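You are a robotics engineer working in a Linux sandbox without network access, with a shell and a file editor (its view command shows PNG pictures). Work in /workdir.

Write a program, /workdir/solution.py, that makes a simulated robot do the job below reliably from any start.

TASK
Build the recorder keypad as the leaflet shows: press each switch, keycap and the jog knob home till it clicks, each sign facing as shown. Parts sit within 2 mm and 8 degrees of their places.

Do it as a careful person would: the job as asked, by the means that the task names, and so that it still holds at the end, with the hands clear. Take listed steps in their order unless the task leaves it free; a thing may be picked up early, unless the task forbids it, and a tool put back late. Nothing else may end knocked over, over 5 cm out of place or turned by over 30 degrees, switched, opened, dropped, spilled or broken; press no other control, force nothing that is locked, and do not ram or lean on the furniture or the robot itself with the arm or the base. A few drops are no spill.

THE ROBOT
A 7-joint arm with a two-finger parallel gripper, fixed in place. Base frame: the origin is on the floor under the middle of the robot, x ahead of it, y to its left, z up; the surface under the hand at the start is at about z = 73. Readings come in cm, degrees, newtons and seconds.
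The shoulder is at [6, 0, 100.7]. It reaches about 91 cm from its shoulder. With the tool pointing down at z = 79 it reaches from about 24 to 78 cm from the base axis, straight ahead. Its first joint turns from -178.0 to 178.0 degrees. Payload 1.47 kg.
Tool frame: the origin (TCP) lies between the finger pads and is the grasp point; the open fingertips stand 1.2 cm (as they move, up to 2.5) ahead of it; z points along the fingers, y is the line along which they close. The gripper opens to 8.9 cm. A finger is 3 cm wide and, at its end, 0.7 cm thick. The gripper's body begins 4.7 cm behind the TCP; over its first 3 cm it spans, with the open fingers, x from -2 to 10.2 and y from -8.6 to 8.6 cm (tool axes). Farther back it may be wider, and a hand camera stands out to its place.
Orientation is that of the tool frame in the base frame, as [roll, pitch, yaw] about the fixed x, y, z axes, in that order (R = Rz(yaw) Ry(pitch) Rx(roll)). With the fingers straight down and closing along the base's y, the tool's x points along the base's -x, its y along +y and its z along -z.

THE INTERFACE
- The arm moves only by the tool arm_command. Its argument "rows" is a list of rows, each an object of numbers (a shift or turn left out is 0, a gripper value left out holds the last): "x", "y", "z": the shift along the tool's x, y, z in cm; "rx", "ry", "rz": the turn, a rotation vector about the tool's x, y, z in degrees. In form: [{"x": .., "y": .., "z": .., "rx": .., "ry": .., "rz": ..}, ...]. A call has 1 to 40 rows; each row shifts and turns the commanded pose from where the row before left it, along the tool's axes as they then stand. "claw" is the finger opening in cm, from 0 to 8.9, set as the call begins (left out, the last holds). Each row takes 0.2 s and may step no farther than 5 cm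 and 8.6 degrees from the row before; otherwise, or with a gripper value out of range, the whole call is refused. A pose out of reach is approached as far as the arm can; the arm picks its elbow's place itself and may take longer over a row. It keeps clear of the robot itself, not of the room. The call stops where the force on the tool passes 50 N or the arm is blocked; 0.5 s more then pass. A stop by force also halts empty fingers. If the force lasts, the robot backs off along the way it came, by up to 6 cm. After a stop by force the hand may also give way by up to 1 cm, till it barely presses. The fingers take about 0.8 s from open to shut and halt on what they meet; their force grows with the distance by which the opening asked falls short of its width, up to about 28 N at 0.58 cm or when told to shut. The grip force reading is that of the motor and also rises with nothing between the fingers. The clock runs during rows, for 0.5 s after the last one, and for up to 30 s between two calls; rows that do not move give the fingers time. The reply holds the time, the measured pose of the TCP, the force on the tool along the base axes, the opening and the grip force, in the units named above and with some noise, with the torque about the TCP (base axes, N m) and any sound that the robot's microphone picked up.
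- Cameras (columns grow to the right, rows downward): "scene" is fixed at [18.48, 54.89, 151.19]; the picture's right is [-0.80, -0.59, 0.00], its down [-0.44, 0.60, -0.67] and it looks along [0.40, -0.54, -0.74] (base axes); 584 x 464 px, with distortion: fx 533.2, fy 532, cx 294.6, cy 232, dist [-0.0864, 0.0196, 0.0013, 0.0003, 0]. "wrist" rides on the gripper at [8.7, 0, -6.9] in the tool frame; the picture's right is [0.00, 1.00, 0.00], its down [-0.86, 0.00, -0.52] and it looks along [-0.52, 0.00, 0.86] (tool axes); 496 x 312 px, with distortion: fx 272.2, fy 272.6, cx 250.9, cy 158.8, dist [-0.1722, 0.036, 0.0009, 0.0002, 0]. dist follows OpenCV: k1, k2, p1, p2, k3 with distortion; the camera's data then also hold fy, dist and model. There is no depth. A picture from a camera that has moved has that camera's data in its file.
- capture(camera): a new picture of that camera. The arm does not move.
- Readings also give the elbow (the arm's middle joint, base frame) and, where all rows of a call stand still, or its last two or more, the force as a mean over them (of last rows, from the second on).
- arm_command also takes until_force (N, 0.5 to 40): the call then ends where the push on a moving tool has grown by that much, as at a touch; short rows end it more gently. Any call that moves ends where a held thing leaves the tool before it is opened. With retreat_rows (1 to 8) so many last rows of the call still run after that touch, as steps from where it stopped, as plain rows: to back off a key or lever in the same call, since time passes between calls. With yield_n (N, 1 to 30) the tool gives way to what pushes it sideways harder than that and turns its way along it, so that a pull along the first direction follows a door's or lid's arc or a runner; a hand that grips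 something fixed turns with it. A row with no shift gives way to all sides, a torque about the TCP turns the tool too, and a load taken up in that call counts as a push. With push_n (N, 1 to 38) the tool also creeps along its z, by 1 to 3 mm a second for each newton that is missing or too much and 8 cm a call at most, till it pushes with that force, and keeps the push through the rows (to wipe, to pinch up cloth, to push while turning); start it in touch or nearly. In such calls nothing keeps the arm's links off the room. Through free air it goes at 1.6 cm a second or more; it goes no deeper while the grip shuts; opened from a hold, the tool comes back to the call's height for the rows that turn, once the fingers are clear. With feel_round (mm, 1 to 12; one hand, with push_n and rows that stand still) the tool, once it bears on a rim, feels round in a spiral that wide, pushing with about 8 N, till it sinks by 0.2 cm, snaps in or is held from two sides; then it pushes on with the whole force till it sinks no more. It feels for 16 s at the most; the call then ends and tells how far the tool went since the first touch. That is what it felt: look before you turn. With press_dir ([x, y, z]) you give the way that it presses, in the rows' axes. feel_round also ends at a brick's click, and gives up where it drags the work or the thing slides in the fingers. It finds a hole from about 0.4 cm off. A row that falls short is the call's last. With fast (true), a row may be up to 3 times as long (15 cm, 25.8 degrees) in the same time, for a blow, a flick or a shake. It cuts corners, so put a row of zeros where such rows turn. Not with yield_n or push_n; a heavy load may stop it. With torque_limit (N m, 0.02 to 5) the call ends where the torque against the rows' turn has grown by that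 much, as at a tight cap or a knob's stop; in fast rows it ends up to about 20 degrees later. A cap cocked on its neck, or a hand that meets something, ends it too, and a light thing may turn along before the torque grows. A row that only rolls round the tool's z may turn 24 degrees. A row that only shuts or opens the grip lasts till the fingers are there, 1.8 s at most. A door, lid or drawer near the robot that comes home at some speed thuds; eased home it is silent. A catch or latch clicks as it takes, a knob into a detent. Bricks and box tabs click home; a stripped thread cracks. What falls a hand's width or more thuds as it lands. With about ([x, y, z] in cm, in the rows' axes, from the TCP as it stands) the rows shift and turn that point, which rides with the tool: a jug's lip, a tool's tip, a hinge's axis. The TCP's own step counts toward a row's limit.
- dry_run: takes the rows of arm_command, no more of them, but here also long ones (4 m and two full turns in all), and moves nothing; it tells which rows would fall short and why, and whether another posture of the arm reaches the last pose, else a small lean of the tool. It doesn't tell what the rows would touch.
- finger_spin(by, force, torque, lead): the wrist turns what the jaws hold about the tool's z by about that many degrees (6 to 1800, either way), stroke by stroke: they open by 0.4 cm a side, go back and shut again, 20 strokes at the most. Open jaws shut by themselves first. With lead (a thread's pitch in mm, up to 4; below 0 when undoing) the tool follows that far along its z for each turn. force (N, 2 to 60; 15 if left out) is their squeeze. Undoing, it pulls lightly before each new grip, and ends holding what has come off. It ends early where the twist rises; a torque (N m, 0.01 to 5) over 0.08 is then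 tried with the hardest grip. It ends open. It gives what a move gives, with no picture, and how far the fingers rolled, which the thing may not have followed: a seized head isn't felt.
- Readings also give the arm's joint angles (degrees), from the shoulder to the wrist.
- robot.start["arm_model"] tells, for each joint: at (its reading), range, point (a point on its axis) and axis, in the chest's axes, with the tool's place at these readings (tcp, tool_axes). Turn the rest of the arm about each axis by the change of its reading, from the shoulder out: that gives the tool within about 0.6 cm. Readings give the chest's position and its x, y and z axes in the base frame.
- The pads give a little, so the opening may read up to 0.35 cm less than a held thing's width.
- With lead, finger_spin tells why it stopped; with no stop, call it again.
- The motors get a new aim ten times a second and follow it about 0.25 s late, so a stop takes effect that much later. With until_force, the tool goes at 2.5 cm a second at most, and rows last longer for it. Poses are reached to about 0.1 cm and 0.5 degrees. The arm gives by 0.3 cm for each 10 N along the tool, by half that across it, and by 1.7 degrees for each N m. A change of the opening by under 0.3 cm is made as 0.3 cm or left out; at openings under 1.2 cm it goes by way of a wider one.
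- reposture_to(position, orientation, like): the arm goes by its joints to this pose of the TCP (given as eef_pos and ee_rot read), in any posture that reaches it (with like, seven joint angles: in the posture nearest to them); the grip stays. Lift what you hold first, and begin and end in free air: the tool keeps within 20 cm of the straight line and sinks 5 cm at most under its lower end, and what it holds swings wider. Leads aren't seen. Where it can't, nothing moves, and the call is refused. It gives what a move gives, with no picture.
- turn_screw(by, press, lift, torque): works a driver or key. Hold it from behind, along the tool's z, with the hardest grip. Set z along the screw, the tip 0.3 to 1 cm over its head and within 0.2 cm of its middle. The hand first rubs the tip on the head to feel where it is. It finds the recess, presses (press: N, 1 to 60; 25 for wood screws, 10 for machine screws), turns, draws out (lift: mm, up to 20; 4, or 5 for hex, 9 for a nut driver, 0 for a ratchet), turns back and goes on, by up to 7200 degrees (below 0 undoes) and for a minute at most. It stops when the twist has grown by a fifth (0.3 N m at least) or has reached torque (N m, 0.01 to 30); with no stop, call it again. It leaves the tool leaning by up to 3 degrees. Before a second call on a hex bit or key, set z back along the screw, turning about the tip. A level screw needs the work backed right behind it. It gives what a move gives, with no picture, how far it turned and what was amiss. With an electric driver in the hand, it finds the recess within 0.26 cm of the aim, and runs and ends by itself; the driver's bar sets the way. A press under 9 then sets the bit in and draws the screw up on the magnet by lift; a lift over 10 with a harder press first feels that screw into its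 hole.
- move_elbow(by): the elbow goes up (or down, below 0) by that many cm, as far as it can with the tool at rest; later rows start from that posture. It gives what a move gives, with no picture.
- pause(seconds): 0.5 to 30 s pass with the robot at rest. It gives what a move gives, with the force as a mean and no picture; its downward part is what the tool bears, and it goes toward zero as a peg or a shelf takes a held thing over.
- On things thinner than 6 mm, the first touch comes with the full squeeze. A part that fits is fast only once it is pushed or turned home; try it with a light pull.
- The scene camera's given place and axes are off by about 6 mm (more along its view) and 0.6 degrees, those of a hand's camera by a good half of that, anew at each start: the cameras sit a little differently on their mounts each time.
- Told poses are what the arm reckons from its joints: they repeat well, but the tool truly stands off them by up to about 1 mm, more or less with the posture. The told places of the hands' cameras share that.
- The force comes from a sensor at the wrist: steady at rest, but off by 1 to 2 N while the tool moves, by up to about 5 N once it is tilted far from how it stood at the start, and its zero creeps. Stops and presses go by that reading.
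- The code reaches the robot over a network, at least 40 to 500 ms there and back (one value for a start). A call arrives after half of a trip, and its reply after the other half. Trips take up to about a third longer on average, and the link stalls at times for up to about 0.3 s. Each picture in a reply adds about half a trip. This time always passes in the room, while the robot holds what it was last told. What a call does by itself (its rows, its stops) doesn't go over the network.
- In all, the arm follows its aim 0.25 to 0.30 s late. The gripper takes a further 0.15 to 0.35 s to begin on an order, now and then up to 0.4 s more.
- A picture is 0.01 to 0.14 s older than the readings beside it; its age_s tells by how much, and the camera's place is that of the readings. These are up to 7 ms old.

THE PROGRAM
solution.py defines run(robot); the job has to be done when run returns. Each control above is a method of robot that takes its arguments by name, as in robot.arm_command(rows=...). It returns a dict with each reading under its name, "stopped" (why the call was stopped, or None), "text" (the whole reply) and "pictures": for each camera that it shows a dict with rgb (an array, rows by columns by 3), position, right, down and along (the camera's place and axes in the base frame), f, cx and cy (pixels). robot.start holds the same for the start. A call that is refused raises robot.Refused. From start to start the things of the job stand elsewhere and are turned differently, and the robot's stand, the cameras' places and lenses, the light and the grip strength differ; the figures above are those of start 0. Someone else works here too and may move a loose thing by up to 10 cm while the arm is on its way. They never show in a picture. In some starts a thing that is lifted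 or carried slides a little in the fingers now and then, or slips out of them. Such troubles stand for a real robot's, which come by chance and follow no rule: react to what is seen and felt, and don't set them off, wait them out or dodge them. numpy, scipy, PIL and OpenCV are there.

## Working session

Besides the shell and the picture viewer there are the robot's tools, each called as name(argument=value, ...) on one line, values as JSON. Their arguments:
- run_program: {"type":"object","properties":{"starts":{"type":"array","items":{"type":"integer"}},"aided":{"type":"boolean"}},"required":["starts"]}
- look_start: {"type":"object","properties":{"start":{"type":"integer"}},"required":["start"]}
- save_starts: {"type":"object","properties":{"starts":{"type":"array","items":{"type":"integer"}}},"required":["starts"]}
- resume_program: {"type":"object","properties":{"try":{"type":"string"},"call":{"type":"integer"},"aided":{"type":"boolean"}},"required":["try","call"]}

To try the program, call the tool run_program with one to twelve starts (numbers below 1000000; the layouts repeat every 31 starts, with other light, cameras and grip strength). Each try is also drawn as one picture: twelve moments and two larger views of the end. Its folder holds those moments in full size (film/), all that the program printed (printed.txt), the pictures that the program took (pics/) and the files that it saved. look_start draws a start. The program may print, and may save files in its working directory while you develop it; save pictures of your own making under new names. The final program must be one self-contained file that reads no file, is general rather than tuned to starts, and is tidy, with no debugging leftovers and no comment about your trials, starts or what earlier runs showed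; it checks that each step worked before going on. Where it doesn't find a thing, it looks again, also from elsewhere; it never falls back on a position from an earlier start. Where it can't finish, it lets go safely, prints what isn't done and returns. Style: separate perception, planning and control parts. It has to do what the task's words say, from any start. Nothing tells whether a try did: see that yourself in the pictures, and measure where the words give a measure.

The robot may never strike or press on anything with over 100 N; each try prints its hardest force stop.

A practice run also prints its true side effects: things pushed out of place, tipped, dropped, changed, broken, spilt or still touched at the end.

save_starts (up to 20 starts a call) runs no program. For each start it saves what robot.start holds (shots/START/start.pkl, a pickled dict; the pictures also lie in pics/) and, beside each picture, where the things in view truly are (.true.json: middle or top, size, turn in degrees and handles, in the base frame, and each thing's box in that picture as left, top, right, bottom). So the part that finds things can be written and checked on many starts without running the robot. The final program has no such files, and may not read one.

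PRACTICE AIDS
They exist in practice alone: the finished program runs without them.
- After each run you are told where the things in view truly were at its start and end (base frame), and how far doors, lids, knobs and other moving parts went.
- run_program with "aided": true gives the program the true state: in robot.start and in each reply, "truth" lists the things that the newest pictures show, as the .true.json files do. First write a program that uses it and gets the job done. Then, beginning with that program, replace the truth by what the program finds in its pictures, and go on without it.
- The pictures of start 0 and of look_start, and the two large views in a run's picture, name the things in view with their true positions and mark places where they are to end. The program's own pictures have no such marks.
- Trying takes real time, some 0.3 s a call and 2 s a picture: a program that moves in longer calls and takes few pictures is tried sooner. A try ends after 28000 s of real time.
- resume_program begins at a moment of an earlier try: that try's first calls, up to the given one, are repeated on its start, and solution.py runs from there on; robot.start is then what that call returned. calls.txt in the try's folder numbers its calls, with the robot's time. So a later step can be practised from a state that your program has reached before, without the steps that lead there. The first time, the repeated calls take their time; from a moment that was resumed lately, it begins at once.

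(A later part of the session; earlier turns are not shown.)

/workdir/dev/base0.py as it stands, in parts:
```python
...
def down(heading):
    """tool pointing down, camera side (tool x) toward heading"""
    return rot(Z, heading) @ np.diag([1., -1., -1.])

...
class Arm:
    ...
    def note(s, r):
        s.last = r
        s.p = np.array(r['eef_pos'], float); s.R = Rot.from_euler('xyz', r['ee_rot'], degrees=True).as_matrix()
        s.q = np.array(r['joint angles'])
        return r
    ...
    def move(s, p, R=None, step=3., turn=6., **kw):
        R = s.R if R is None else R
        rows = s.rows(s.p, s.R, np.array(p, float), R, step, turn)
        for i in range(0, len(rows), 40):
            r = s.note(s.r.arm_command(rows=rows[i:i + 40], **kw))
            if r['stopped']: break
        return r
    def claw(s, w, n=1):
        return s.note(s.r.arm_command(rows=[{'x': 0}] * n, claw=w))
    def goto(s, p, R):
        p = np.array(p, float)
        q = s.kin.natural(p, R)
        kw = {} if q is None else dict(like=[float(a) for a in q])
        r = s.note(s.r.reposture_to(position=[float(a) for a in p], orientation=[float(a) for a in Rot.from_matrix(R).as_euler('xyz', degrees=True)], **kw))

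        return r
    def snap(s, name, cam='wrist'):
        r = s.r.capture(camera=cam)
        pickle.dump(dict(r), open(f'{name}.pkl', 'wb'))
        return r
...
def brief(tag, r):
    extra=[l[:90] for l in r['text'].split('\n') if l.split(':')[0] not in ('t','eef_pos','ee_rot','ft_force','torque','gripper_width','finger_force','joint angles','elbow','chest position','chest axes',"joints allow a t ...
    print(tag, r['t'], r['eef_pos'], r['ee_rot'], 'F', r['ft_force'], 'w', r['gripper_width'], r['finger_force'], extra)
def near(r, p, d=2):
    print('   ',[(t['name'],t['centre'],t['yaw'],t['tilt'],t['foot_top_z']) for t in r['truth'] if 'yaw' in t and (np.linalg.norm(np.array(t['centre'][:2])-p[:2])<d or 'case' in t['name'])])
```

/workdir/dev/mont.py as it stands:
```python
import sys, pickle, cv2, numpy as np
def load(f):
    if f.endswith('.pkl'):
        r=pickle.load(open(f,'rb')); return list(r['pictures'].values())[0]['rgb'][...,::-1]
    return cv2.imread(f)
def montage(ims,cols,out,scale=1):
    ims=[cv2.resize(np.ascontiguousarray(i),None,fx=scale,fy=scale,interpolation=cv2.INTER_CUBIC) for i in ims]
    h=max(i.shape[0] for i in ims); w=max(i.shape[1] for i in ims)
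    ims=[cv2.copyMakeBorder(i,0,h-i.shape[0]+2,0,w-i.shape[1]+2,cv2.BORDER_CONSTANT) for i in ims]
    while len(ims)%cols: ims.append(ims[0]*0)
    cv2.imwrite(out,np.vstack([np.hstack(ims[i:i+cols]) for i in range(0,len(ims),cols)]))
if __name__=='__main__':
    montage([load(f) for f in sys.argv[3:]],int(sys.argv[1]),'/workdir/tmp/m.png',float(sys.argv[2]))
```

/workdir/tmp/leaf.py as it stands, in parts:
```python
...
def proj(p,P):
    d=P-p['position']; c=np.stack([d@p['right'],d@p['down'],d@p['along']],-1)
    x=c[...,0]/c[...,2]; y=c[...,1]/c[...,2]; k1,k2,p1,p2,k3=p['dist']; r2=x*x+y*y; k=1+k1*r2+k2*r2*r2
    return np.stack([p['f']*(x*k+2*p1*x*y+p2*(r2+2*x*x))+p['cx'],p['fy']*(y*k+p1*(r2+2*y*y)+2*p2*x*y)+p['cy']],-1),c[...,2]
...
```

```bash
cd /workdir/runs/006_start0; head -48 printed.txt | sed "s/'stops so far[^']*'//; s/('keypad case', //" | cut -c1-220; python3 ../../dev/mont.py 3 1.2 t0.pkl w{1,4}.pkl v{0,3,4,5,6,7}.pkl
```

```text
case top 12.1 [57.2, 12.13, 78.45] [179.9, 0.2, -90.1] F [-0.3, -0.2, 0.4] w 2.96 0.1 ['stopped in row 25: the force on the tool changed by as much as was asked; the commanded po']
close 17.9 [60.89, -5.9, 77.4] [179.9, -0.2, -91.0] F [0.7, -0.5, -0.1] w 1.57 28.0 ['mean force: [0.46, -0.54, -0.24]']
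    [[59.0, 7.3, 75.4], -90.0, 0, [73.8, 77.1]), ('key switch', [59.6, 16.0, 77.5], 0.0, 1, [76.5, 78.5])]
down 28.6 [59.63, 15.86, 79.12] [-179.7, -0.2, -90.1] F [0.5, -0.5, 0.3] w 1.57 28.0 ['stopped in row 23: the force on the tool changed by as much as was asked; the commanded po']
    [[59.0, 7.3, 75.4], -90.0, 0, [73.8, 77.1]), ('key switch', [59.6, 15.9, 76.6], 0.0, 0, [75.5, 77.6])]
push 6 31.1 [59.64, 15.87, 79.12] [-179.6, -0.2, -90.2] F [-1.0, -2.4, 4.5] w 1.57 28.1 ['mean force: [-1.7, -2.37, 5.48]']
push 10 33.5 [59.65, 15.87, 79.11] [-179.6, -0.1, -90.1] F [-4.1, -3.2, 9.7] w 1.57 28.3 ['mean force: [-3.91, -3.09, 9.53]']
push 15 35.8 [59.65, 15.87, 79.11] [-179.6, -0.1, -90.1] F [-6.2, -3.9, 13.6] w 1.57 27.6 ['mean force: [-6.6, -3.87, 14.47]']
push 20 38.1 [59.67, 15.87, 79.09] [-179.6, -0.1, -90.1] F [-10.1, -5.0, 21.1] w 1.57 27.8 ['mean force: [-9.51, -4.72, 19.65]']
push 26 40.4 [59.69, 15.89, 78.87] [-179.7, -0.2, -90.1] F [-12.7, -6.2, 25.5] w 1.57 27.8 ['mean force: [-12.01, -5.48, 24.47]']
push 32 41.9 [59.68, 15.92, 78.54] [-179.8, -0.2, -90.1] F [-0.1, -0.7, 1.2] w 1.57 27.6 ['mean force: [-12.55, -4.85, 27.06]', , 'stopped in row 4: the force on the tool passed its limit at 50 N (the readings are from a
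    [[59.1, 7.3, 75.4], -90.0, 0, [73.8, 77.1]), ('key switch', [59.7, 15.9, 76.3], 0.0, 0, [75.3, 77.3])]
open 43.6 [59.72, 15.92, 78.47] [-179.6, 0.0, -90.1] F [0.2, -1.0, 1.8] w 2.96 0.3 ['mean force: [0.25, -0.62, 1.72]', ]
    [[59.1, 7.3, 75.4], -90.0, 0, [73.8, 77.1]), ('key switch', [59.7, 15.9, 76.3], 0.0, 0, [75.3, 77.3])]
close 50.7 [67.54, -7.09, 77.39] [179.9, 0.0, -73.9] F [0.0, -0.1, -0.4] w 1.57 28.2 ['mean force: [0.25, -0.37, -0.51]', ]
    [[59.1, 7.3, 75.4], -90.0, 0, [73.8, 77.1])]
down 63.6 [59.56, 13.53, 78.4] [179.6, 0.1, -89.8] F [-0.3, -0.3, 2.4] w 0.0 22.8 []
    [[59.1, 7.3, 75.4], -90.0, 0, [73.8, 77.1])]
push 6 66.2 [59.56, 13.54, 78.39] [179.6, 0.0, -89.9] F [-2.3, -0.5, 6.0] w 0.0 22.6 ['mean force: [-2.11, -0.5, 5.71]', ]
push 10 68.5 [59.57, 13.54, 78.39] [179.6, 0.0, -89.9] F [-4.2, -1.1, 9.9] w 0.0 22.0 ['mean force: [-4.28, -1.02, 9.72]', ]
push 15 70.8 [59.56, 13.54, 78.38] [179.7, 0.1, -89.9] F [-5.6, -0.7, 14.3] w 0.0 21.9 ['mean force: [-5.66, -0.94, 14.25]', ]
push 20 73.1 [59.57, 13.54, 78.38] [179.7, 0.1, -89.9] F [-8.4, -1.7, 19.9] w 0.0 22.0 ['mean force: [-8.23, -1.42, 19.66]', ]
push 26 75.4 [59.58, 13.54, 78.37] [179.7, 0.1, -89.9] F [-11.5, -2.1, 25.5] w 0.0 22.2 ['mean force: [-11.35, -2.15, 25.49]', ]
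push 32 77.8 [59.6, 13.54, 78.37] [179.7, 0.0, -89.9] F [-15.3, -3.1, 32.8] w 0.0 21.8 ['mean force: [-14.71, -2.93, 31.79]', ]
    [[59.1, 7.3, 75.4], -90.0, 0, [73.8, 77.1])]
open 80.4 [59.61, 13.54, 78.47] [179.4, 0.0, -89.9] F [-0.5, 0.2, 1.8] w 3.01 0.1 ['mean force: [-0.25, -0.01, 1.61]', ]
    [[59.1, 7.3, 75.4], -90.0, 0, [73.8, 77.1])]
close 86.9 [62.87, -10.15, 76.59] [179.9, -0.2, -82.9] F [0.1, 0.0, -0.2] w 1.84 27.6 ['mean force: [0.2, 0.05, -0.2]', ]
    [[59.1, 7.3, 75.4], -90.0, 0, [73.8, 77.1]), ('key switch', [59.8, 15.9, 76.3], 0.0, 0, [75.3, 77.3]), ('white keycap', [59.5, 16.0, 78.8], -90.0, 4, [78.1, 79.4])]
down 97.7 [59.52, 15.95, 79.96] [180.0, 0.2, -90.0] F [0.3, 0.2, 0.8] w 1.84 27.5 [, 'stopped in row 24: the force on the tool changed by as much as was asked; the commanded po']
    [[59.1, 7.3, 75.4], -90.0, 0, [73.8, 77.1]), ('key switch', [59.8, 15.9, 76.3], 0.0, 0, [75.3, 77.3]), ('white keycap', [59.5, 16.0, 77.9], -90.0, 4, [77.2, 78.5])]
push 6 100.3 [59.61, 15.95, 79.94] [180.0, 0.2, -90.0] F [-2.5, -0.7, 5.7] w 1.84 28.0 ['mean force: [-2.05, -0.72, 5.61]', ]
push 10 102.6 [59.68, 15.92, 79.7] [-179.8, 0.2, -90.1] F [-0.1, -0.9, 6.3] w 1.84 27.9 ['mean force: [-2.19, -0.98, 8.22]', ]
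push 15 104.9 [59.74, 15.89, 79.59] [-179.8, 0.3, -90.1] F [-5.0, -2.6, 14.8] w 1.84 28.2 ['mean force: [-4.16, -2.21, 13.61]', 'heard: snap', ]
push 20 107.2 [59.74, 15.86, 79.45] [-179.7, 0.2, -90.1] F [-7.1, -4.1, 20.4] w 1.79 27.8 ['mean force: [-6.81, -3.87, 19.06]', 'heard: snap', ]
push 26 109.6 [59.75, 15.87, 79.43] [-179.6, 0.4, -90.1] F [-8.5, -3.9, 24.3] w 1.79 27.5 ['mean force: [-8.86, -4.27, 25.04]', ]
push 32 111.9 [59.8, 15.88, 79.35] [-179.6, 0.4, -90.1] F [-12.4, -5.2, 31.6] w 1.79 28.2 ['mean force: [-12.11, -5.14, 31.01]', ]
    [[59.2, 7.4, 75.4], -90.0, 0, [73.8, 77.1]), ('key switch', [59.8, 16.0, 76.2], 0.0, 1, [75.2, 77.2]), ('white keycap', [59.8, 16.0, 77.4], -90.0, 1, [76.8, 77.9])]
open 114.3 [59.79, 15.88, 79.33] [-179.6, 0.4, -90.2] F [0.2, -0.2, -0.5] w 2.96 0.0 ['mean force: [0.24, -0.17, -0.07]', ]
    [[59.2, 7.4, 75.4], -90.0, 0, [73.8, 77.1]), ('key switch', [59.8, 16.0, 76.2], 0.0, 0, [75.2, 77.2]), ('white keycap', [59.8, 16.0, 77.4], -90.0, 0, [76.8, 77.9])]
close 121.2 [48.61, 30.8, 76.66] [180.0, 0.1, -90.4] F [0.3, -0.4, 0.0] w 4.16 28.0 ['mean force: [0.46, -0.14, -0.01]', ]
    [[59.2, 7.4, 75.4], -90.0, 0, [73.8, 77.1]), ('jog knob', [59.5, -0.3, 78.3], -19.0, 0, [77.5, 79.0])]
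down 130.8 [59.49, -0.33, 79.95] [179.8, 0.1, -90.3] F [0.3, -0.3, 0.5] w 4.16 28.0 [, 'stopped in row 14: the force on the tool changed by as much as was asked; the commanded po']
    [[59.2, 7.4, 75.4], -90.0, 0, [73.8, 77.1]), ('jog knob', [59.5, -0.3, 77.8], -19.0, 0, [77.1, 78.6])]
push 6 133.3 [59.52, -0.34, 79.94] [179.9, 0.2, -90.3] F [-0.6, 0.9, 5.0] w 4.16 27.7 ['mean force: [-1.13, 0.33, 5.16]', ]
push 10 135.7 [59.52, -0.34, 79.93] [180.0, 0.1, -90.3] F [-2.0, -0.3, 9.6] w 4.16 27.7 ['mean force: [-2.07, 0.18, 8.97]', ]
push 15 138.0 [59.54, -0.34, 79.93] [180.0, 0.2, -90.3] F [-5.0, -0.1, 15.4] w 4.16 28.1 ['mean force: [-4.44, -0.17, 14.24]', ]
push 20 140.3 [59.77, -0.32, 79.78] [-179.8, 0.2, -90.3] F [-5.1, -0.5, 18.7] w 4.19 27.9 ['mean force: [-5.59, -0.34, 17.94]', ]
```

View /workdir/tmp/m.png

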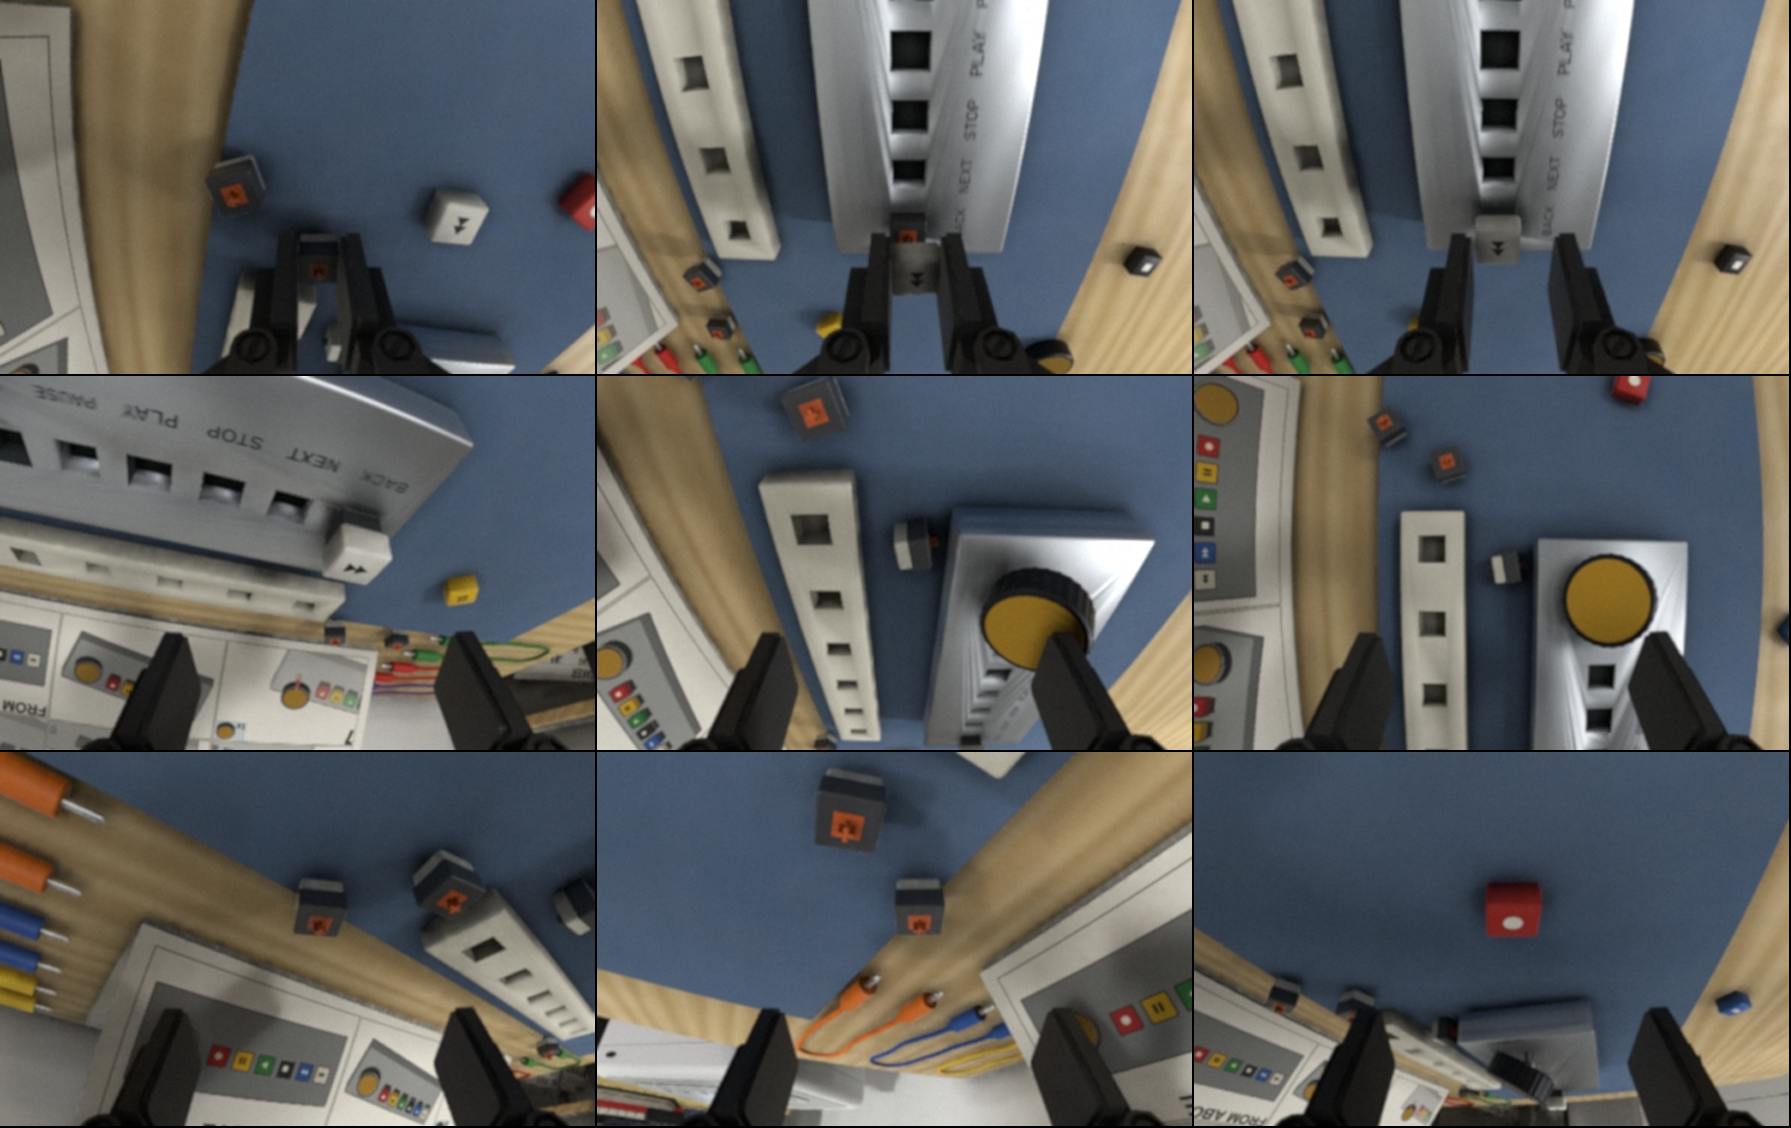

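```bash
cd /workdir; cat > tmp/z.py <<'E'
import sys; sys.path[:0]=['dev','tmp']
from mont import *; from leaf import proj
L=[('006_start0/v3',[64.7,-1.7,74.6]),('006_start0/v4',[64.7,-1.7,74.6]),('006_start0/v5',[71.2,-9.5,74.8]),('006_start0/v6',[71.2,-9.5,74.8]),('006_start0/v6',[67.8,-7.2,74.8]),('006_start0/v3',[67.8,-7.2,74.8]),('006_start0/v7',[57.3,-12.4,74.3]),('006_start0/v0',[59.9,16,77]),('006_start0/v1',[59.9,16,77]),('006_start0/v2',[60,-.3,77]),('005_start0/g1',[57.2,-12.4,74.3]),('005_start0/g1',[62.9,-10.1,74.3]),('004_start0/v6',[64.4,26.1,74.3]),('004_start0/v7',[45.1,2.6,73.5]),('004_start0/v0',[59.5,-.3,76.5])]
ims=[]
for f,P in L:
    p=pickle.load(open(f'runs/{f}.pkl','rb'))['pictures']['wrist']
    uv,z=proj(p,np.array(P))
    im=cv2.getRectSubPix(p['rgb'][...,::-1].copy(),(80,80),tuple(map(float,uv)))
    ims.append((255*(im/255)**.65).astype(np.uint8))
montage(ims,5,'tmp/m.png',4.3)
E
python3 tmp/z.py
```

```text
(no output)
```

View /workdir/tmp/m.png

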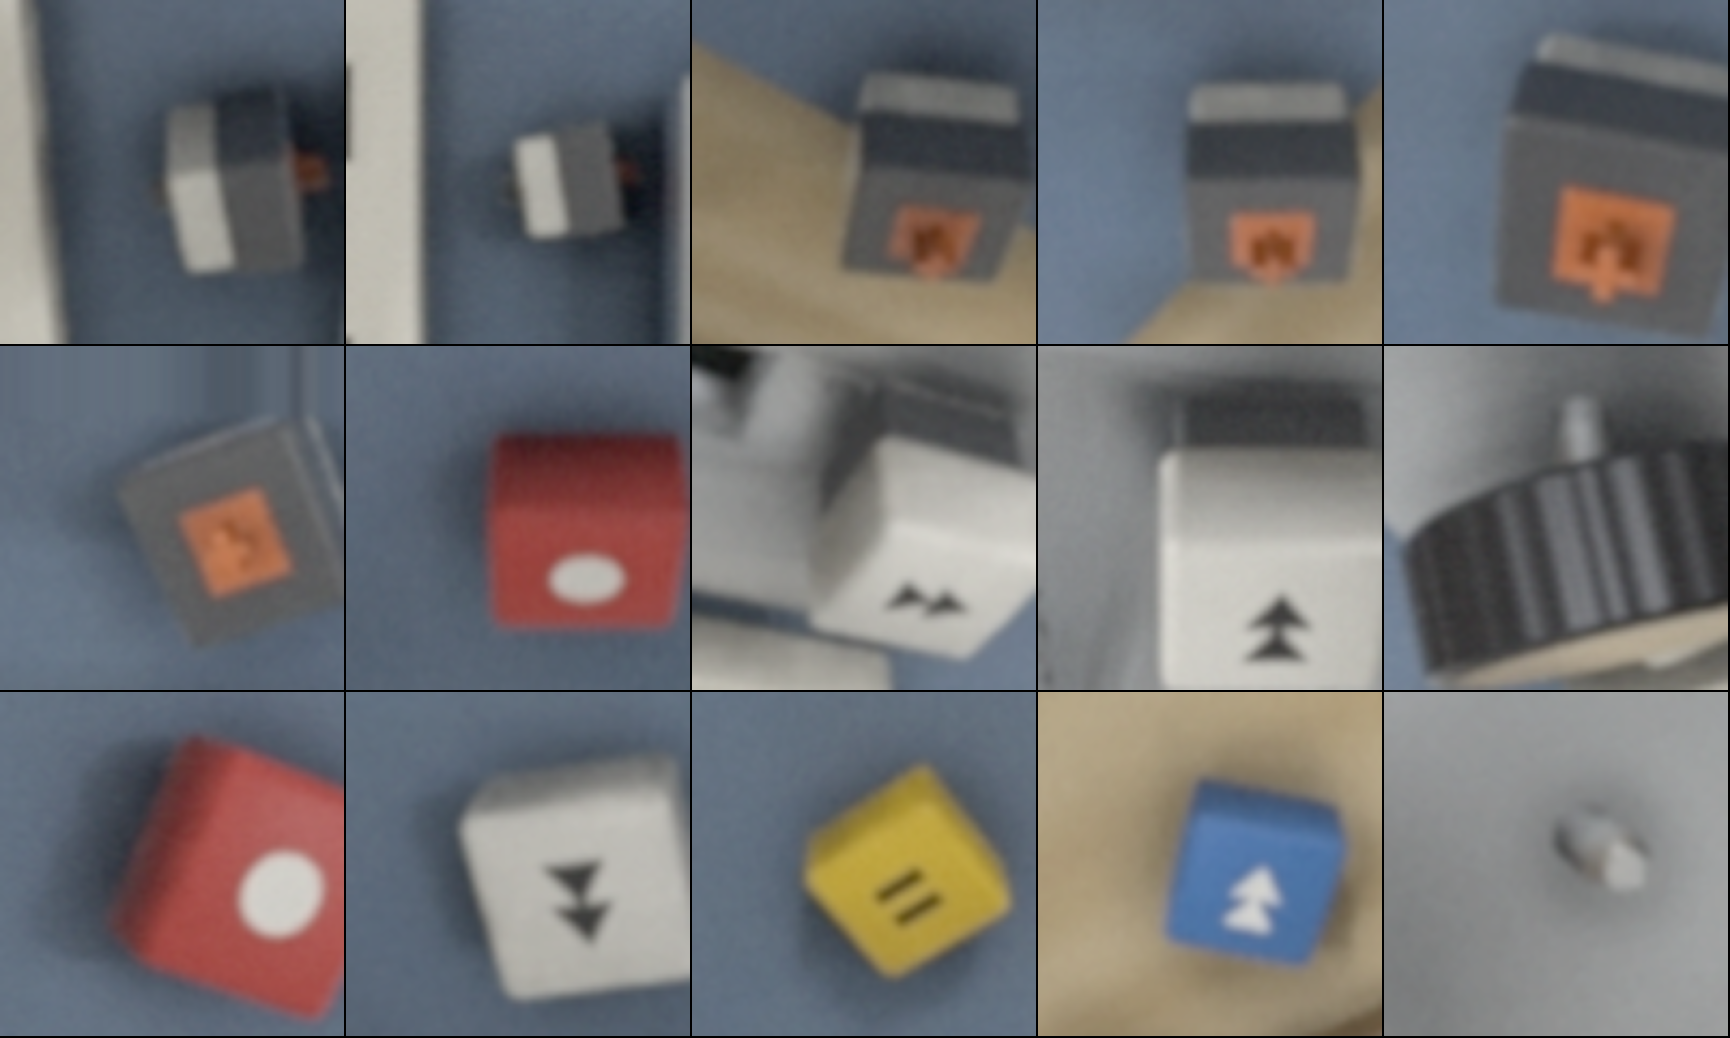

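```bash
cd /workdir
cat >> dev/base0.py <<'E'
def settle(a,p,R,n=4,verbose=False):
    p=np.array(p,float)
    for i in range(n):
        a.move(p,R)
        e=a.p-p; er=Rot.from_matrix(a.R@R.T).as_rotvec(degrees=True)
        if verbose: print('   settle',e.round(2),er.round(1))
        if np.abs(e[:2]).max()<.025 and np.abs(er).max()<.25: break
E
cat dev/base0.py > solution.py; cat >> solution.py <<'E'
def run(robot):
    a = Arm(robot)
    R0=down(-90)
    a.goto([57.2,12,86],R0)
    def pick(p,yaw,grip,w):
        R=down(yaw)
        a.move([p[0],p[1],83],R,claw=w)
        settle(a,[p[0],p[1],p[2]+grip+2.5],R,verbose=True)
        brief('close',a.claw(0))
        brief('lift',a.move([p[0],p[1],83],R,step=1.5))
    def scan(dest,z0,z1,offs):
        a.move([dest[0],dest[1],83],R0)
        best=[]
        c=np.array(dest,float)
        for ax in (0,1):
            res=[]
            for o in offs:
                d=c.copy(); d[ax]+=o
                settle(a,[*d,z0],R0); p0=a.p.copy()
                r=a.move([*d,z1],R0,step=0.06,until_force=1.5)
                print(f'  ax{ax} {o:+.2f} start {p0[:2]} end {a.p} w {r["gripper_width"]}')
                res.append((a.p[ax],a.p[2]))
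                a.move([a.p[0],a.p[1],z0],R0)
            res=np.array(res); lo=res[res[:,1]<res[:,1].min()+.12]
            c[ax]=lo[:,0].mean(); print('centre',c)
        settle(a,[*c,z0],R0)
        near(a.snap('x'),a.p)
        brief('down',a.move([*c,z1],R0,step=0.06,until_force=3))
        return c
    def press(c,top,w,**kw):
        brief('open',a.claw(w))
        a.move([*c,top+2.42+.5],R0); near(a.snap('x'),a.p)
        a.claw(0)
        settle(a,[*c,top+2.42+.5],R0)
        brief('touch',a.move([*c,top+2.42-.3],R0,step=0.06,until_force=2))
        for f in (8,12,16,20,24,28):
            r=a.note(robot.arm_command(rows=[{'x':0}]*6,push_n=f,**kw)); brief(f'push {f}',r)
            if 'snap' in r['text']: print({k:v for k,v in r.items() if 'snap' in str(v) and k!='text'}); break
        brief('after',a.note(robot.pause(seconds=.5)))
        a.move([*c,83],R0); a.claw(3); near(a.snap('x'),a.p)
    offs=[-.24,-.18,-.12,-.06,0,.06,.12,.18,.24]
    pick([60.9,-5.8,73.8],-91,.95,3)
    c=scan([59.6,15.9],76.15+.95+2.5,75.2+.95+2.5,offs)
    press(c,77.3,3,yield_n=1)
    pick([62.9,-10.1,73.8],-83,.15,3)
    c=scan(c,77.45+.15+2.5,76.8+.15+2.5,offs)
    press(c,78.1,3,press_dir=[float(v) for v in R0.T@np.array([-.25,-.07,-1])])
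    pick([48.6,30.8,73.8],-90,.2,6)
    c=scan([c[0]-.2,c[1]-16.2],77.3+.2+2.5,76.1+.2+2.5,offs)
    press(c,78.,6,yield_n=1,press_dir=[float(v) for v in R0.T@np.array([-.25,0,-1])])
E
```

```text
(no output)
```

run_program(starts=[0], aided=true)

```text
start 0: the program ran to its end; ended at 498 s after 389 calls; force stops 0; side effects: none; picture: runs/007_start0/film.png
truly, at the start (base frame, cm): keypad case middle [59.0, 7.3, 75.4], turned -90.0 degrees; key switch middle [73.4, 27.3, 74.0], turned -91.0 degrees; key switch middle [64.6, -1.7, 74.6], turned -170.0 degrees; key switch middle [67.6, -7.1, 74.8], turned -164.0 degrees; key switch middle [71.9, 20.9, 74.8], turned 24.0 degrees; key switch middle [71.1, -9.5, 74.8], turned 121.0 degrees; key switch middle [60.9, -5.8, 74.8], turned -1.0 degrees; white keycap middle [62.9, -10.1, 74.3], turned -83.0 degrees; blue keycap middle [45.1, 2.6, 73.5], turned 137.0 degrees; black keycap middle [44.0, 21.2, 73.5], turned 167.0 degrees; green keycap middle [51.2, -31.0, 73.5], turned 56.0 degrees; yellow keycap middle [64.4, 26.1, 74.3], turned -145.0 degrees; red keycap middle [57.2, -12.4, 74.3], turned -17.0 degrees; jog knob middle [48.6, 30.8, 74.5], turned -19.0 degrees; orange patch plug middle [73.2, -18.9, 73.6], turned 180.0 degrees; orange patch lead middle [75.3, -28.9, 73.3]
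truly, at the end (base frame, cm): keypad case middle [59.0, 7.3, 75.4], turned -90.0 degrees; key switch middle [73.4, 27.3, 74.0], turned -91.0 degrees; key switch middle [64.6, -1.7, 74.6], turned -170.0 degrees; key switch middle [67.6, -7.1, 74.8], turned -164.0 degrees; key switch middle [71.9, 20.9, 74.8], turned 24.0 degrees; key switch middle [71.1, -9.5, 74.8], turned 121.0 degrees; key switch middle [59.6, 15.9, 76.2], turned 0.0 degrees; white keycap middle [59.6, 15.9, 77.4], turned -90.0 degrees; blue keycap middle [45.1, 2.6, 73.5], turned 137.0 degrees; black keycap middle [44.0, 21.2, 73.5], turned 167.0 degrees; green keycap middle [51.2, -31.0, 73.5], turned 56.0 degrees; yellow keycap middle [64.4, 26.1, 74.3], turned -145.0 degrees; red keycap middle [57.2, -12.4, 74.3], turned -17.0 degrees; jog knob middle [59.2, -0.3, 76.8], turned -19.0 degrees; blue work board middle [60.0, 7.3, 73.4], turned -90.0 degrees; switch holder middle [68.5, 7.3, 74.4], turned -90.0 degrees
 w 4.16
  ax0 +0.00 start [59.39 -0.19] end [59.36 -0.11 79.8 ] w 4.16
  ax0 +0.06 start [59.42 -0.26] end [59.42 -0.26 79.78] w 4.16
  ax0 +0.12 start [59.43 -0.18] end [59.38 -0.18 79.78] w 4.16
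  ax0 +0.18 start [59.52 -0.23] end [59.55 -0.23 79.79] w 4.16
  ax0 +0.24 start [59.5  -0.27] end [59.53 -0.26 79.79] w 4.16
centre [59.33444444 -0.215     ]
  ax1 -0.24 start [59.29 -0.44] end [59.27 -0.36 79.66] w 4.16
  ax1 -0.18 start [59.42 -0.36] end [59.32 -0.36 79.7 ] w 4.16
  ax1 -0.12 start [59.36 -0.34] end [59.39 -0.36 79.79] w 4.16
  ax1 -0.06 start [59.29 -0.28] end [59.32 -0.3  79.68] w 4.16
  ax1 +0.00 start [59.26 -0.26] end [59.27 -0.31 79.69] w 4.16
  ax1 +0.06 start [59.24 -0.09] end [59.25 -0.11 79.79] w 4.16
  ax1 +0.12 start [ 5.93e+01 -5.00e-02] end [ 5.937e+01 -1.000e-02  7.977e+01] w 4.16
  ax1 +0.18 start [5.935e+01 2.000e-02] end [59.35  0.   79.8 ] w 4.16
  ax1 +0.24 start [5.931e+01 1.000e-02] end [5.935e+01 2.000e-02 7.977e+01] w 4.16
centre [59.33444444 -0.22      ]
    [('keypad case', [59.0, 7.3, 75.4], -90.0, 0, [73.8, 77.1]), ('jog knob', [59.4, -0.2, 78.1], -19.0, 0, [77.3, 78.9])]
down 476.7 [59.28, -0.29, 79.69] [179.9, 0.3, -90.0] F [0.2, -1.0, 0.1] w 4.16 27.5 ['stopped in row 8: the force on the tool changed by as much as was asked; the commanded pos']
open 478.0 [59.28, -0.29, 79.7] [179.9, 0.3, -90.0] F [0.5, -0.8, 0.1] w 6.05 0.0 ['mean force: [0.45, -0.8, -0.02]']
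    [('keypad case', [59.0, 7.3, 75.4], -90.0, 0, [73.8, 77.1]), ('jog knob', [59.2, -0.4, 77.0], -19.0, 0, [76.2, 77.7])]
touch 485.7 [59.28, -0.2, 80.14] [179.8, 0.0, -90.0] F [0.7, -0.2, 0.6] w 0.0 22.6 ['stopped in row 14: the force on the tool changed by as much as was asked; the commanded po']
push 8 487.6 [59.27, -0.2, 80.12] [-179.9, 0.1, -90.0] F [1.7, -0.9, 6.7] w 0.0 22.4 ['mean force: [0.68, -0.05, 6.35]']
push 12 489.5 [59.24, -0.19, 80.1] [-179.5, 0.1, -90.0] F [2.1, -0.3, 12.1] w 0.0 21.8 ['mean force: [1.72, -0.33, 10.84]']
push 16 491.4 [59.18, -0.21, 80.09] [-179.1, 0.1, -89.9] F [4.1, -0.3, 15.5] w 0.0 22.0 ['mean force: [2.66, -0.25, 14.75]']
push 20 493.4 [59.18, -0.19, 80.0] [-178.9, 0.1, -89.9] F [4.0, -0.4, 19.8] w 0.0 22.3 ['mean force: [3.71, -0.54, 18.42]', 'heard: snap']
{'heard': 'snap'}
after 494.5 [59.18, -0.19, 80.0] [-178.9, 0.1, -90.0] F [3.8, -0.3, 19.6] w 0.0 22.1 ['mean force: [3.81, -0.52, 19.78]']
    [('keypad case', [59.0, 7.3, 75.4], -90.0, 0, [73.8, 77.1]), ('jog knob', [59.2, -0.3, 76.8], -19.0, 0, [76.1, 77.6])]
```

```bash
cd /workdir/runs/007_start0; head -100 printed.txt | sed "s/'stops so far[^']*'//; s/('keypad case', //; s/'stopped in row[^']*'/STOP/" | cut -c1-170
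```

```text
   settle [ 0.1  -0.03  0.02] [ 0.3 -0.1 -0.2]
   settle [0.   0.01 0.09] [ 0.   0.2 -0.1]
close 7.6 [60.79, -5.76, 77.27] [179.8, -0.1, -91.2] F [0.4, -0.4, -0.5] w 1.57 28.1 ['mean force: [0.43, -0.47, -0.39]']
lift 9.1 [60.82, -5.8, 82.94] [-180.0, -0.1, -91.2] F [0.2, -0.4, -0.8] w 1.57 28.0 []
  ax0 -0.24 start [59.43 15.92] end [59.38 15.93 79.08] w 1.57
  ax0 -0.18 start [59.48 15.97] end [59.54 15.91 78.99] w 1.57
  ax0 -0.12 start [59.52 15.94] end [59.53 15.95 79.01] w 1.57
  ax0 -0.06 start [59.52 15.85] end [59.61 15.92 78.74] w 1.57
  ax0 +0.00 start [59.53 15.92] end [59.53 15.92 78.77] w 1.57
  ax0 +0.06 start [59.64 15.89] end [59.61 15.88 79.01] w 1.57
  ax0 +0.12 start [59.68 15.9 ] end [59.69 15.88 79.06] w 1.57
  ax0 +0.18 start [59.74 15.8 ] end [59.77 15.97 79.1 ] w 1.57
  ax0 +0.24 start [59.82 15.89] end [59.86 15.91 79.11] w 1.57
centre [59.57 15.9 ]
  ax1 -0.24 start [59.55 15.68] end [59.6 15.7 79.1] w 1.57
  ax1 -0.18 start [59.58 15.72] end [59.57 15.89 78.98] w 1.57
  ax1 -0.12 start [59.51 15.72] end [59.55 15.72 79.11] w 1.57
  ax1 -0.06 start [59.56 15.78] end [59.57 15.76 79.1 ] w 1.57
  ax1 +0.00 start [59.56 15.92] end [59.58 15.94 78.74] w 1.57
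  ax1 +0.06 start [59.5  15.92] end [59.55 15.9  78.75] w 1.57
  ax1 +0.12 start [59.46 15.99] end [59.62 16.03 79.01] w 1.57
  ax1 +0.18 start [59.56 16.09] end [59.59 16.01 79.02] w 1.57
  ax1 +0.24 start [59.49 16.19] end [59.63 16.19 79.1 ] w 1.57
centre [59.57 15.92]
    [[59.0, 7.3, 75.4], -90.0, 0, [73.8, 77.1]), ('key switch', [59.6, 15.8, 77.2], 0.0, 1, [76.2, 78.2])]
down 154.1 [59.58, 15.9, 78.73] [-179.9, 0.3, -89.9] F [0.4, -0.1, 2.3] w 1.57 28.0 []
open 155.6 [59.57, 15.9, 78.62] [-179.9, 0.3, -90.4] F [0.2, 0.2, -0.3] w 2.96 0.0 ['mean force: [0.16, -0.13, 0.74]']
    [[59.0, 7.3, 75.4], -90.0, 0, [73.8, 77.1]), ('key switch', [59.6, 15.8, 76.3], 0.0, 0, [75.3, 77.3])]
touch 162.0 [59.57, 15.92, 79.72] [-180.0, 0.1, -89.8] F [-0.1, -0.1, -0.1] w 0.0 22.4 [STOP]
push 8 163.9 [59.61, 15.93, 79.66] [-180.0, 0.0, -90.2] F [-1.6, -0.2, 8.7] w 0.0 22.2 ['mean force: [-1.81, -0.42, 6.95]']
push 12 165.8 [59.61, 15.95, 79.64] [-179.7, 0.1, -90.3] F [-1.0, -0.6, 12.2] w 0.0 21.7 ['mean force: [-1.28, -0.53, 11.21]']
push 16 167.8 [59.55, 15.94, 79.57] [-179.6, 0.3, -90.2] F [-0.3, 0.6, 14.5] w 0.0 21.6 ['mean force: [-1.63, -0.46, 14.57]', 'heard: snap']
{'heard': 'snap'}
after 168.9 [59.56, 15.94, 79.57] [-179.7, 0.3, -90.2] F [-0.2, 0.3, 14.8] w 0.0 21.8 ['mean force: [-0.28, 0.37, 14.71]']
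    [[59.0, 7.3, 75.4], -90.0, 0, [73.8, 77.1]), ('key switch', [59.6, 15.9, 76.2], 0.0, 0, [75.2, 77.2])]
   settle [ 0.02 -0.07  0.02] [ 0.  -0.   0.1]
   settle [-0.01 -0.04  0.03] [ 0.  -0.   0.1]
   settle [-0.01 -0.04  0.03] [ 0.  -0.   0.1]
   settle [ 0.    0.09 -0.1 ] [-0.1 -0.  -0.4]
close 179.7 [62.9, -10.0, 76.35] [180.0, 0.0, -83.4] F [0.3, 0.2, -0.2] w 1.79 27.8 ['mean force: [0.22, 0.23, -0.29]']
lift 181.4 [62.9, -10.1, 83.01] [-179.9, -0.1, -82.9] F [0.6, 0.0, 0.1] w 1.79 27.6 []
  ax0 -0.24 start [59.39 15.94] end [59.35 15.92 79.68] w 1.79
  ax0 -0.18 start [59.46 15.96] end [59.32 16.   79.68] w 1.79
  ax0 -0.12 start [59.51 15.98] end [59.41 15.93 79.66] w 1.79
  ax0 -0.06 start [59.5  15.95] end [59.51 15.93 79.67] w 1.79
  ax0 +0.00 start [59.59 15.91] end [59.55 15.93 79.43] w 1.79
  ax0 +0.06 start [59.67 15.9 ] end [59.6  15.93 79.56] w 1.79
  ax0 +0.12 start [59.74 15.91] end [59.74 15.92 79.67] w 1.79
  ax0 +0.18 start [59.77 15.93] end [59.75 15.87 79.67] w 1.79
  ax0 +0.24 start [59.81 15.94] end [59.81 15.91 79.67] w 1.79
centre [59.55 15.92]
  ax1 -0.24 start [59.53 15.58] end [59.54 15.73 79.67] w 1.79
  ax1 -0.18 start [59.53 15.74] end [59.59 15.7  79.66] w 1.79
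  ax1 -0.12 start [59.59 15.76] end [59.59 15.79 79.69] w 1.79
  ax1 -0.06 start [59.57 15.86] end [59.58 15.95 79.43] w 1.79
  ax1 +0.00 start [59.55 15.89] end [59.56 15.95 79.58] w 1.79
  ax1 +0.06 start [59.53 15.95] end [59.54 15.99 79.43] w 1.79
  ax1 +0.12 start [59.51 16.  ] end [59.53 15.99 79.5 ] w 1.79
  ax1 +0.18 start [59.46 16.08] end [59.59 16.01 79.55] w 1.79
  ax1 +0.24 start [59.56 16.16] end [59.57 16.19 79.67] w 1.79
centre [59.55  15.985]
    [[59.0, 7.3, 75.4], -90.0, 0, [73.8, 77.1]), ('key switch', [59.6, 15.9, 76.2], 0.0, 0, [75.2, 77.2]), ('white keycap', [59.6, 15.9, 78.2], -89.0, 0, [77.7, 78.8])]
down 318.1 [59.61, 15.99, 79.45] [179.9, -0.1, -90.1] F [0.4, -0.6, 0.1] w 1.79 27.8 []
open 319.4 [59.6, 16.0, 79.44] [179.9, -0.1, -90.1] F [0.4, -0.2, -0.4] w 2.96 0.1 ['mean force: [0.44, -0.47, -0.22]']
    [[59.0, 7.3, 75.4], -90.0, 0, [73.8, 77.1]), ('key switch', [59.6, 15.9, 76.2], 0.0, 0, [75.2, 77.2]), ('white keycap', [59.6, 15.9, 77.5], -90.0, 0, [77.0, 78.1])]
touch 328.7 [59.54, 15.96, 80.48] [-179.9, 0.0, -89.8] F [-0.1, -0.4, 0.4] w 0.0 22.3 [STOP]
push 8 330.6 [59.57, 15.98, 80.44] [-179.8, -0.1, -90.3] F [-1.1, -0.9, 8.5] w 0.0 21.6 ['mean force: [-1.01, -0.73, 7.39]']
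push 12 332.6 [59.57, 15.98, 80.43] [-179.6, -0.1, -90.3] F [-1.7, -0.6, 13.0] w 0.0 22.4 ['mean force: [-2.02, -0.72, 12.19]']
push 16 334.5 [59.58, 15.98, 80.32] [-179.6, -0.1, -90.3] F [-4.2, -1.4, 18.0] w 0.0 22.0 ['mean force: [-3.47, -1.18, 16.23]', 'heard: snap']
{'heard': 'snap'}
after 335.6 [59.6, 15.98, 80.32] [-179.6, -0.1, -90.3] F [-3.8, -1.3, 17.7] w 0.0 22.0 ['mean force: [-4.09, -1.34, 17.94]']
    [[59.0, 7.3, 75.4], -90.0, 0, [73.8, 77.1]), ('key switch', [59.6, 15.9, 76.2], 0.0, 0, [75.2, 77.2]), ('white keycap', [59.6, 15.9, 77.4], -90.0, 0, [76.8, 77.9])]
   settle [-0.02 -0.05 -0.06] [-0.2 -0.3  0.1]
   settle [0.09 0.02 0.12] [ 0.3 -0.  -0.4]
   settle [-0.05  0.03 -0.02] [-0.   0.4  0.1]
   settle [-0.04 -0.03 -0.02] [-0.1 -0.3  0.1]
close 346.8 [48.57, 30.76, 76.5] [-179.6, -0.1, -89.9] F [0.2, -0.7, 0.2] w 4.16 27.5 ['mean force: [0.04, -0.64, 0.02]']
lift 348.6 [48.65, 30.78, 82.97] [179.8, 0.1, -89.9] F [0.2, -0.3, -0.6] w 4.16 28.6 []
  ax0 -0.24 start [59.07 -0.27] end [59.14 -0.28 79.7 ] w 4.16
  ax0 -0.18 start [59.11 -0.17] end [59.14 -0.17 79.77] w 4.16
  ax0 -0.12 start [59.23 -0.19] end [59.23 -0.22 79.76] w 4.16
  ax0 -0.06 start [59.28 -0.21] end [59.26 -0.26 79.7 ] w 4.16
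  ax0 +0.00 start [59.39 -0.19] end [59.36 -0.11 79.8 ] w 4.16
  ax0 +0.06 start [59.42 -0.26] end [59.42 -0.26 79.78] w 4.16
  ax0 +0.12 start [59.43 -0.18] end [59.38 -0.18 79.78] w 4.16
  ax0 +0.18 start [59.52 -0.23] end [59.55 -0.23 79.79] w 4.16
  ax0 +0.24 start [59.5  -0.27] end [59.53 -0.26 79.79] w 4.16
centre [59.33444444 -0.215     ]
  ax1 -0.24 start [59.29 -0.44] end [59.27 -0.36 79.66] w 4.16
  ax1 -0.18 start [59.42 -0.36] end [59.32 -0.36 79.7 ] w 4.16
  ax1 -0.12 start [59.36 -0.34] end [59.39 -0.36 79.79] w 4.16
  ax1 -0.06 start [59.29 -0.28] end [59.32 -0.3  79.68] w 4.16
  ax1 +0.00 start [59.26 -0.26] end [59.27 -0.31 79.69] w 4.16
  ax1 +0.06 start [59.24 -0.09] end [59.25 -0.11 79.79] w 4.16
  ax1 +0.12 start [ 5.93e+01 -5.00e-02] end [ 5.937e+01 -1.000e-02  7.977e+01] w 4.16
  ax1 +0.18 start [5.935e+01 2.000e-02] end [59.35  0.   79.8 ] w 4.16
  ax1 +0.24 start [5.931e+01 1.000e-02] end [5.935e+01 2.000e-02 7.977e+01] w 4.16
centre [59.33444444 -0.22      ]
    [[59.0, 7.3, 75.4], -90.0, 0, [73.8, 77.1]), ('jog knob', [59.4, -0.2, 78.1], -19.0, 0, [77.3, 78.9])]
down 476.7 [59.28, -0.29, 79.69] [179.9, 0.3, -90.0] F [0.2, -1.0, 0.1] w 4.16 27.5 [STOP]
```

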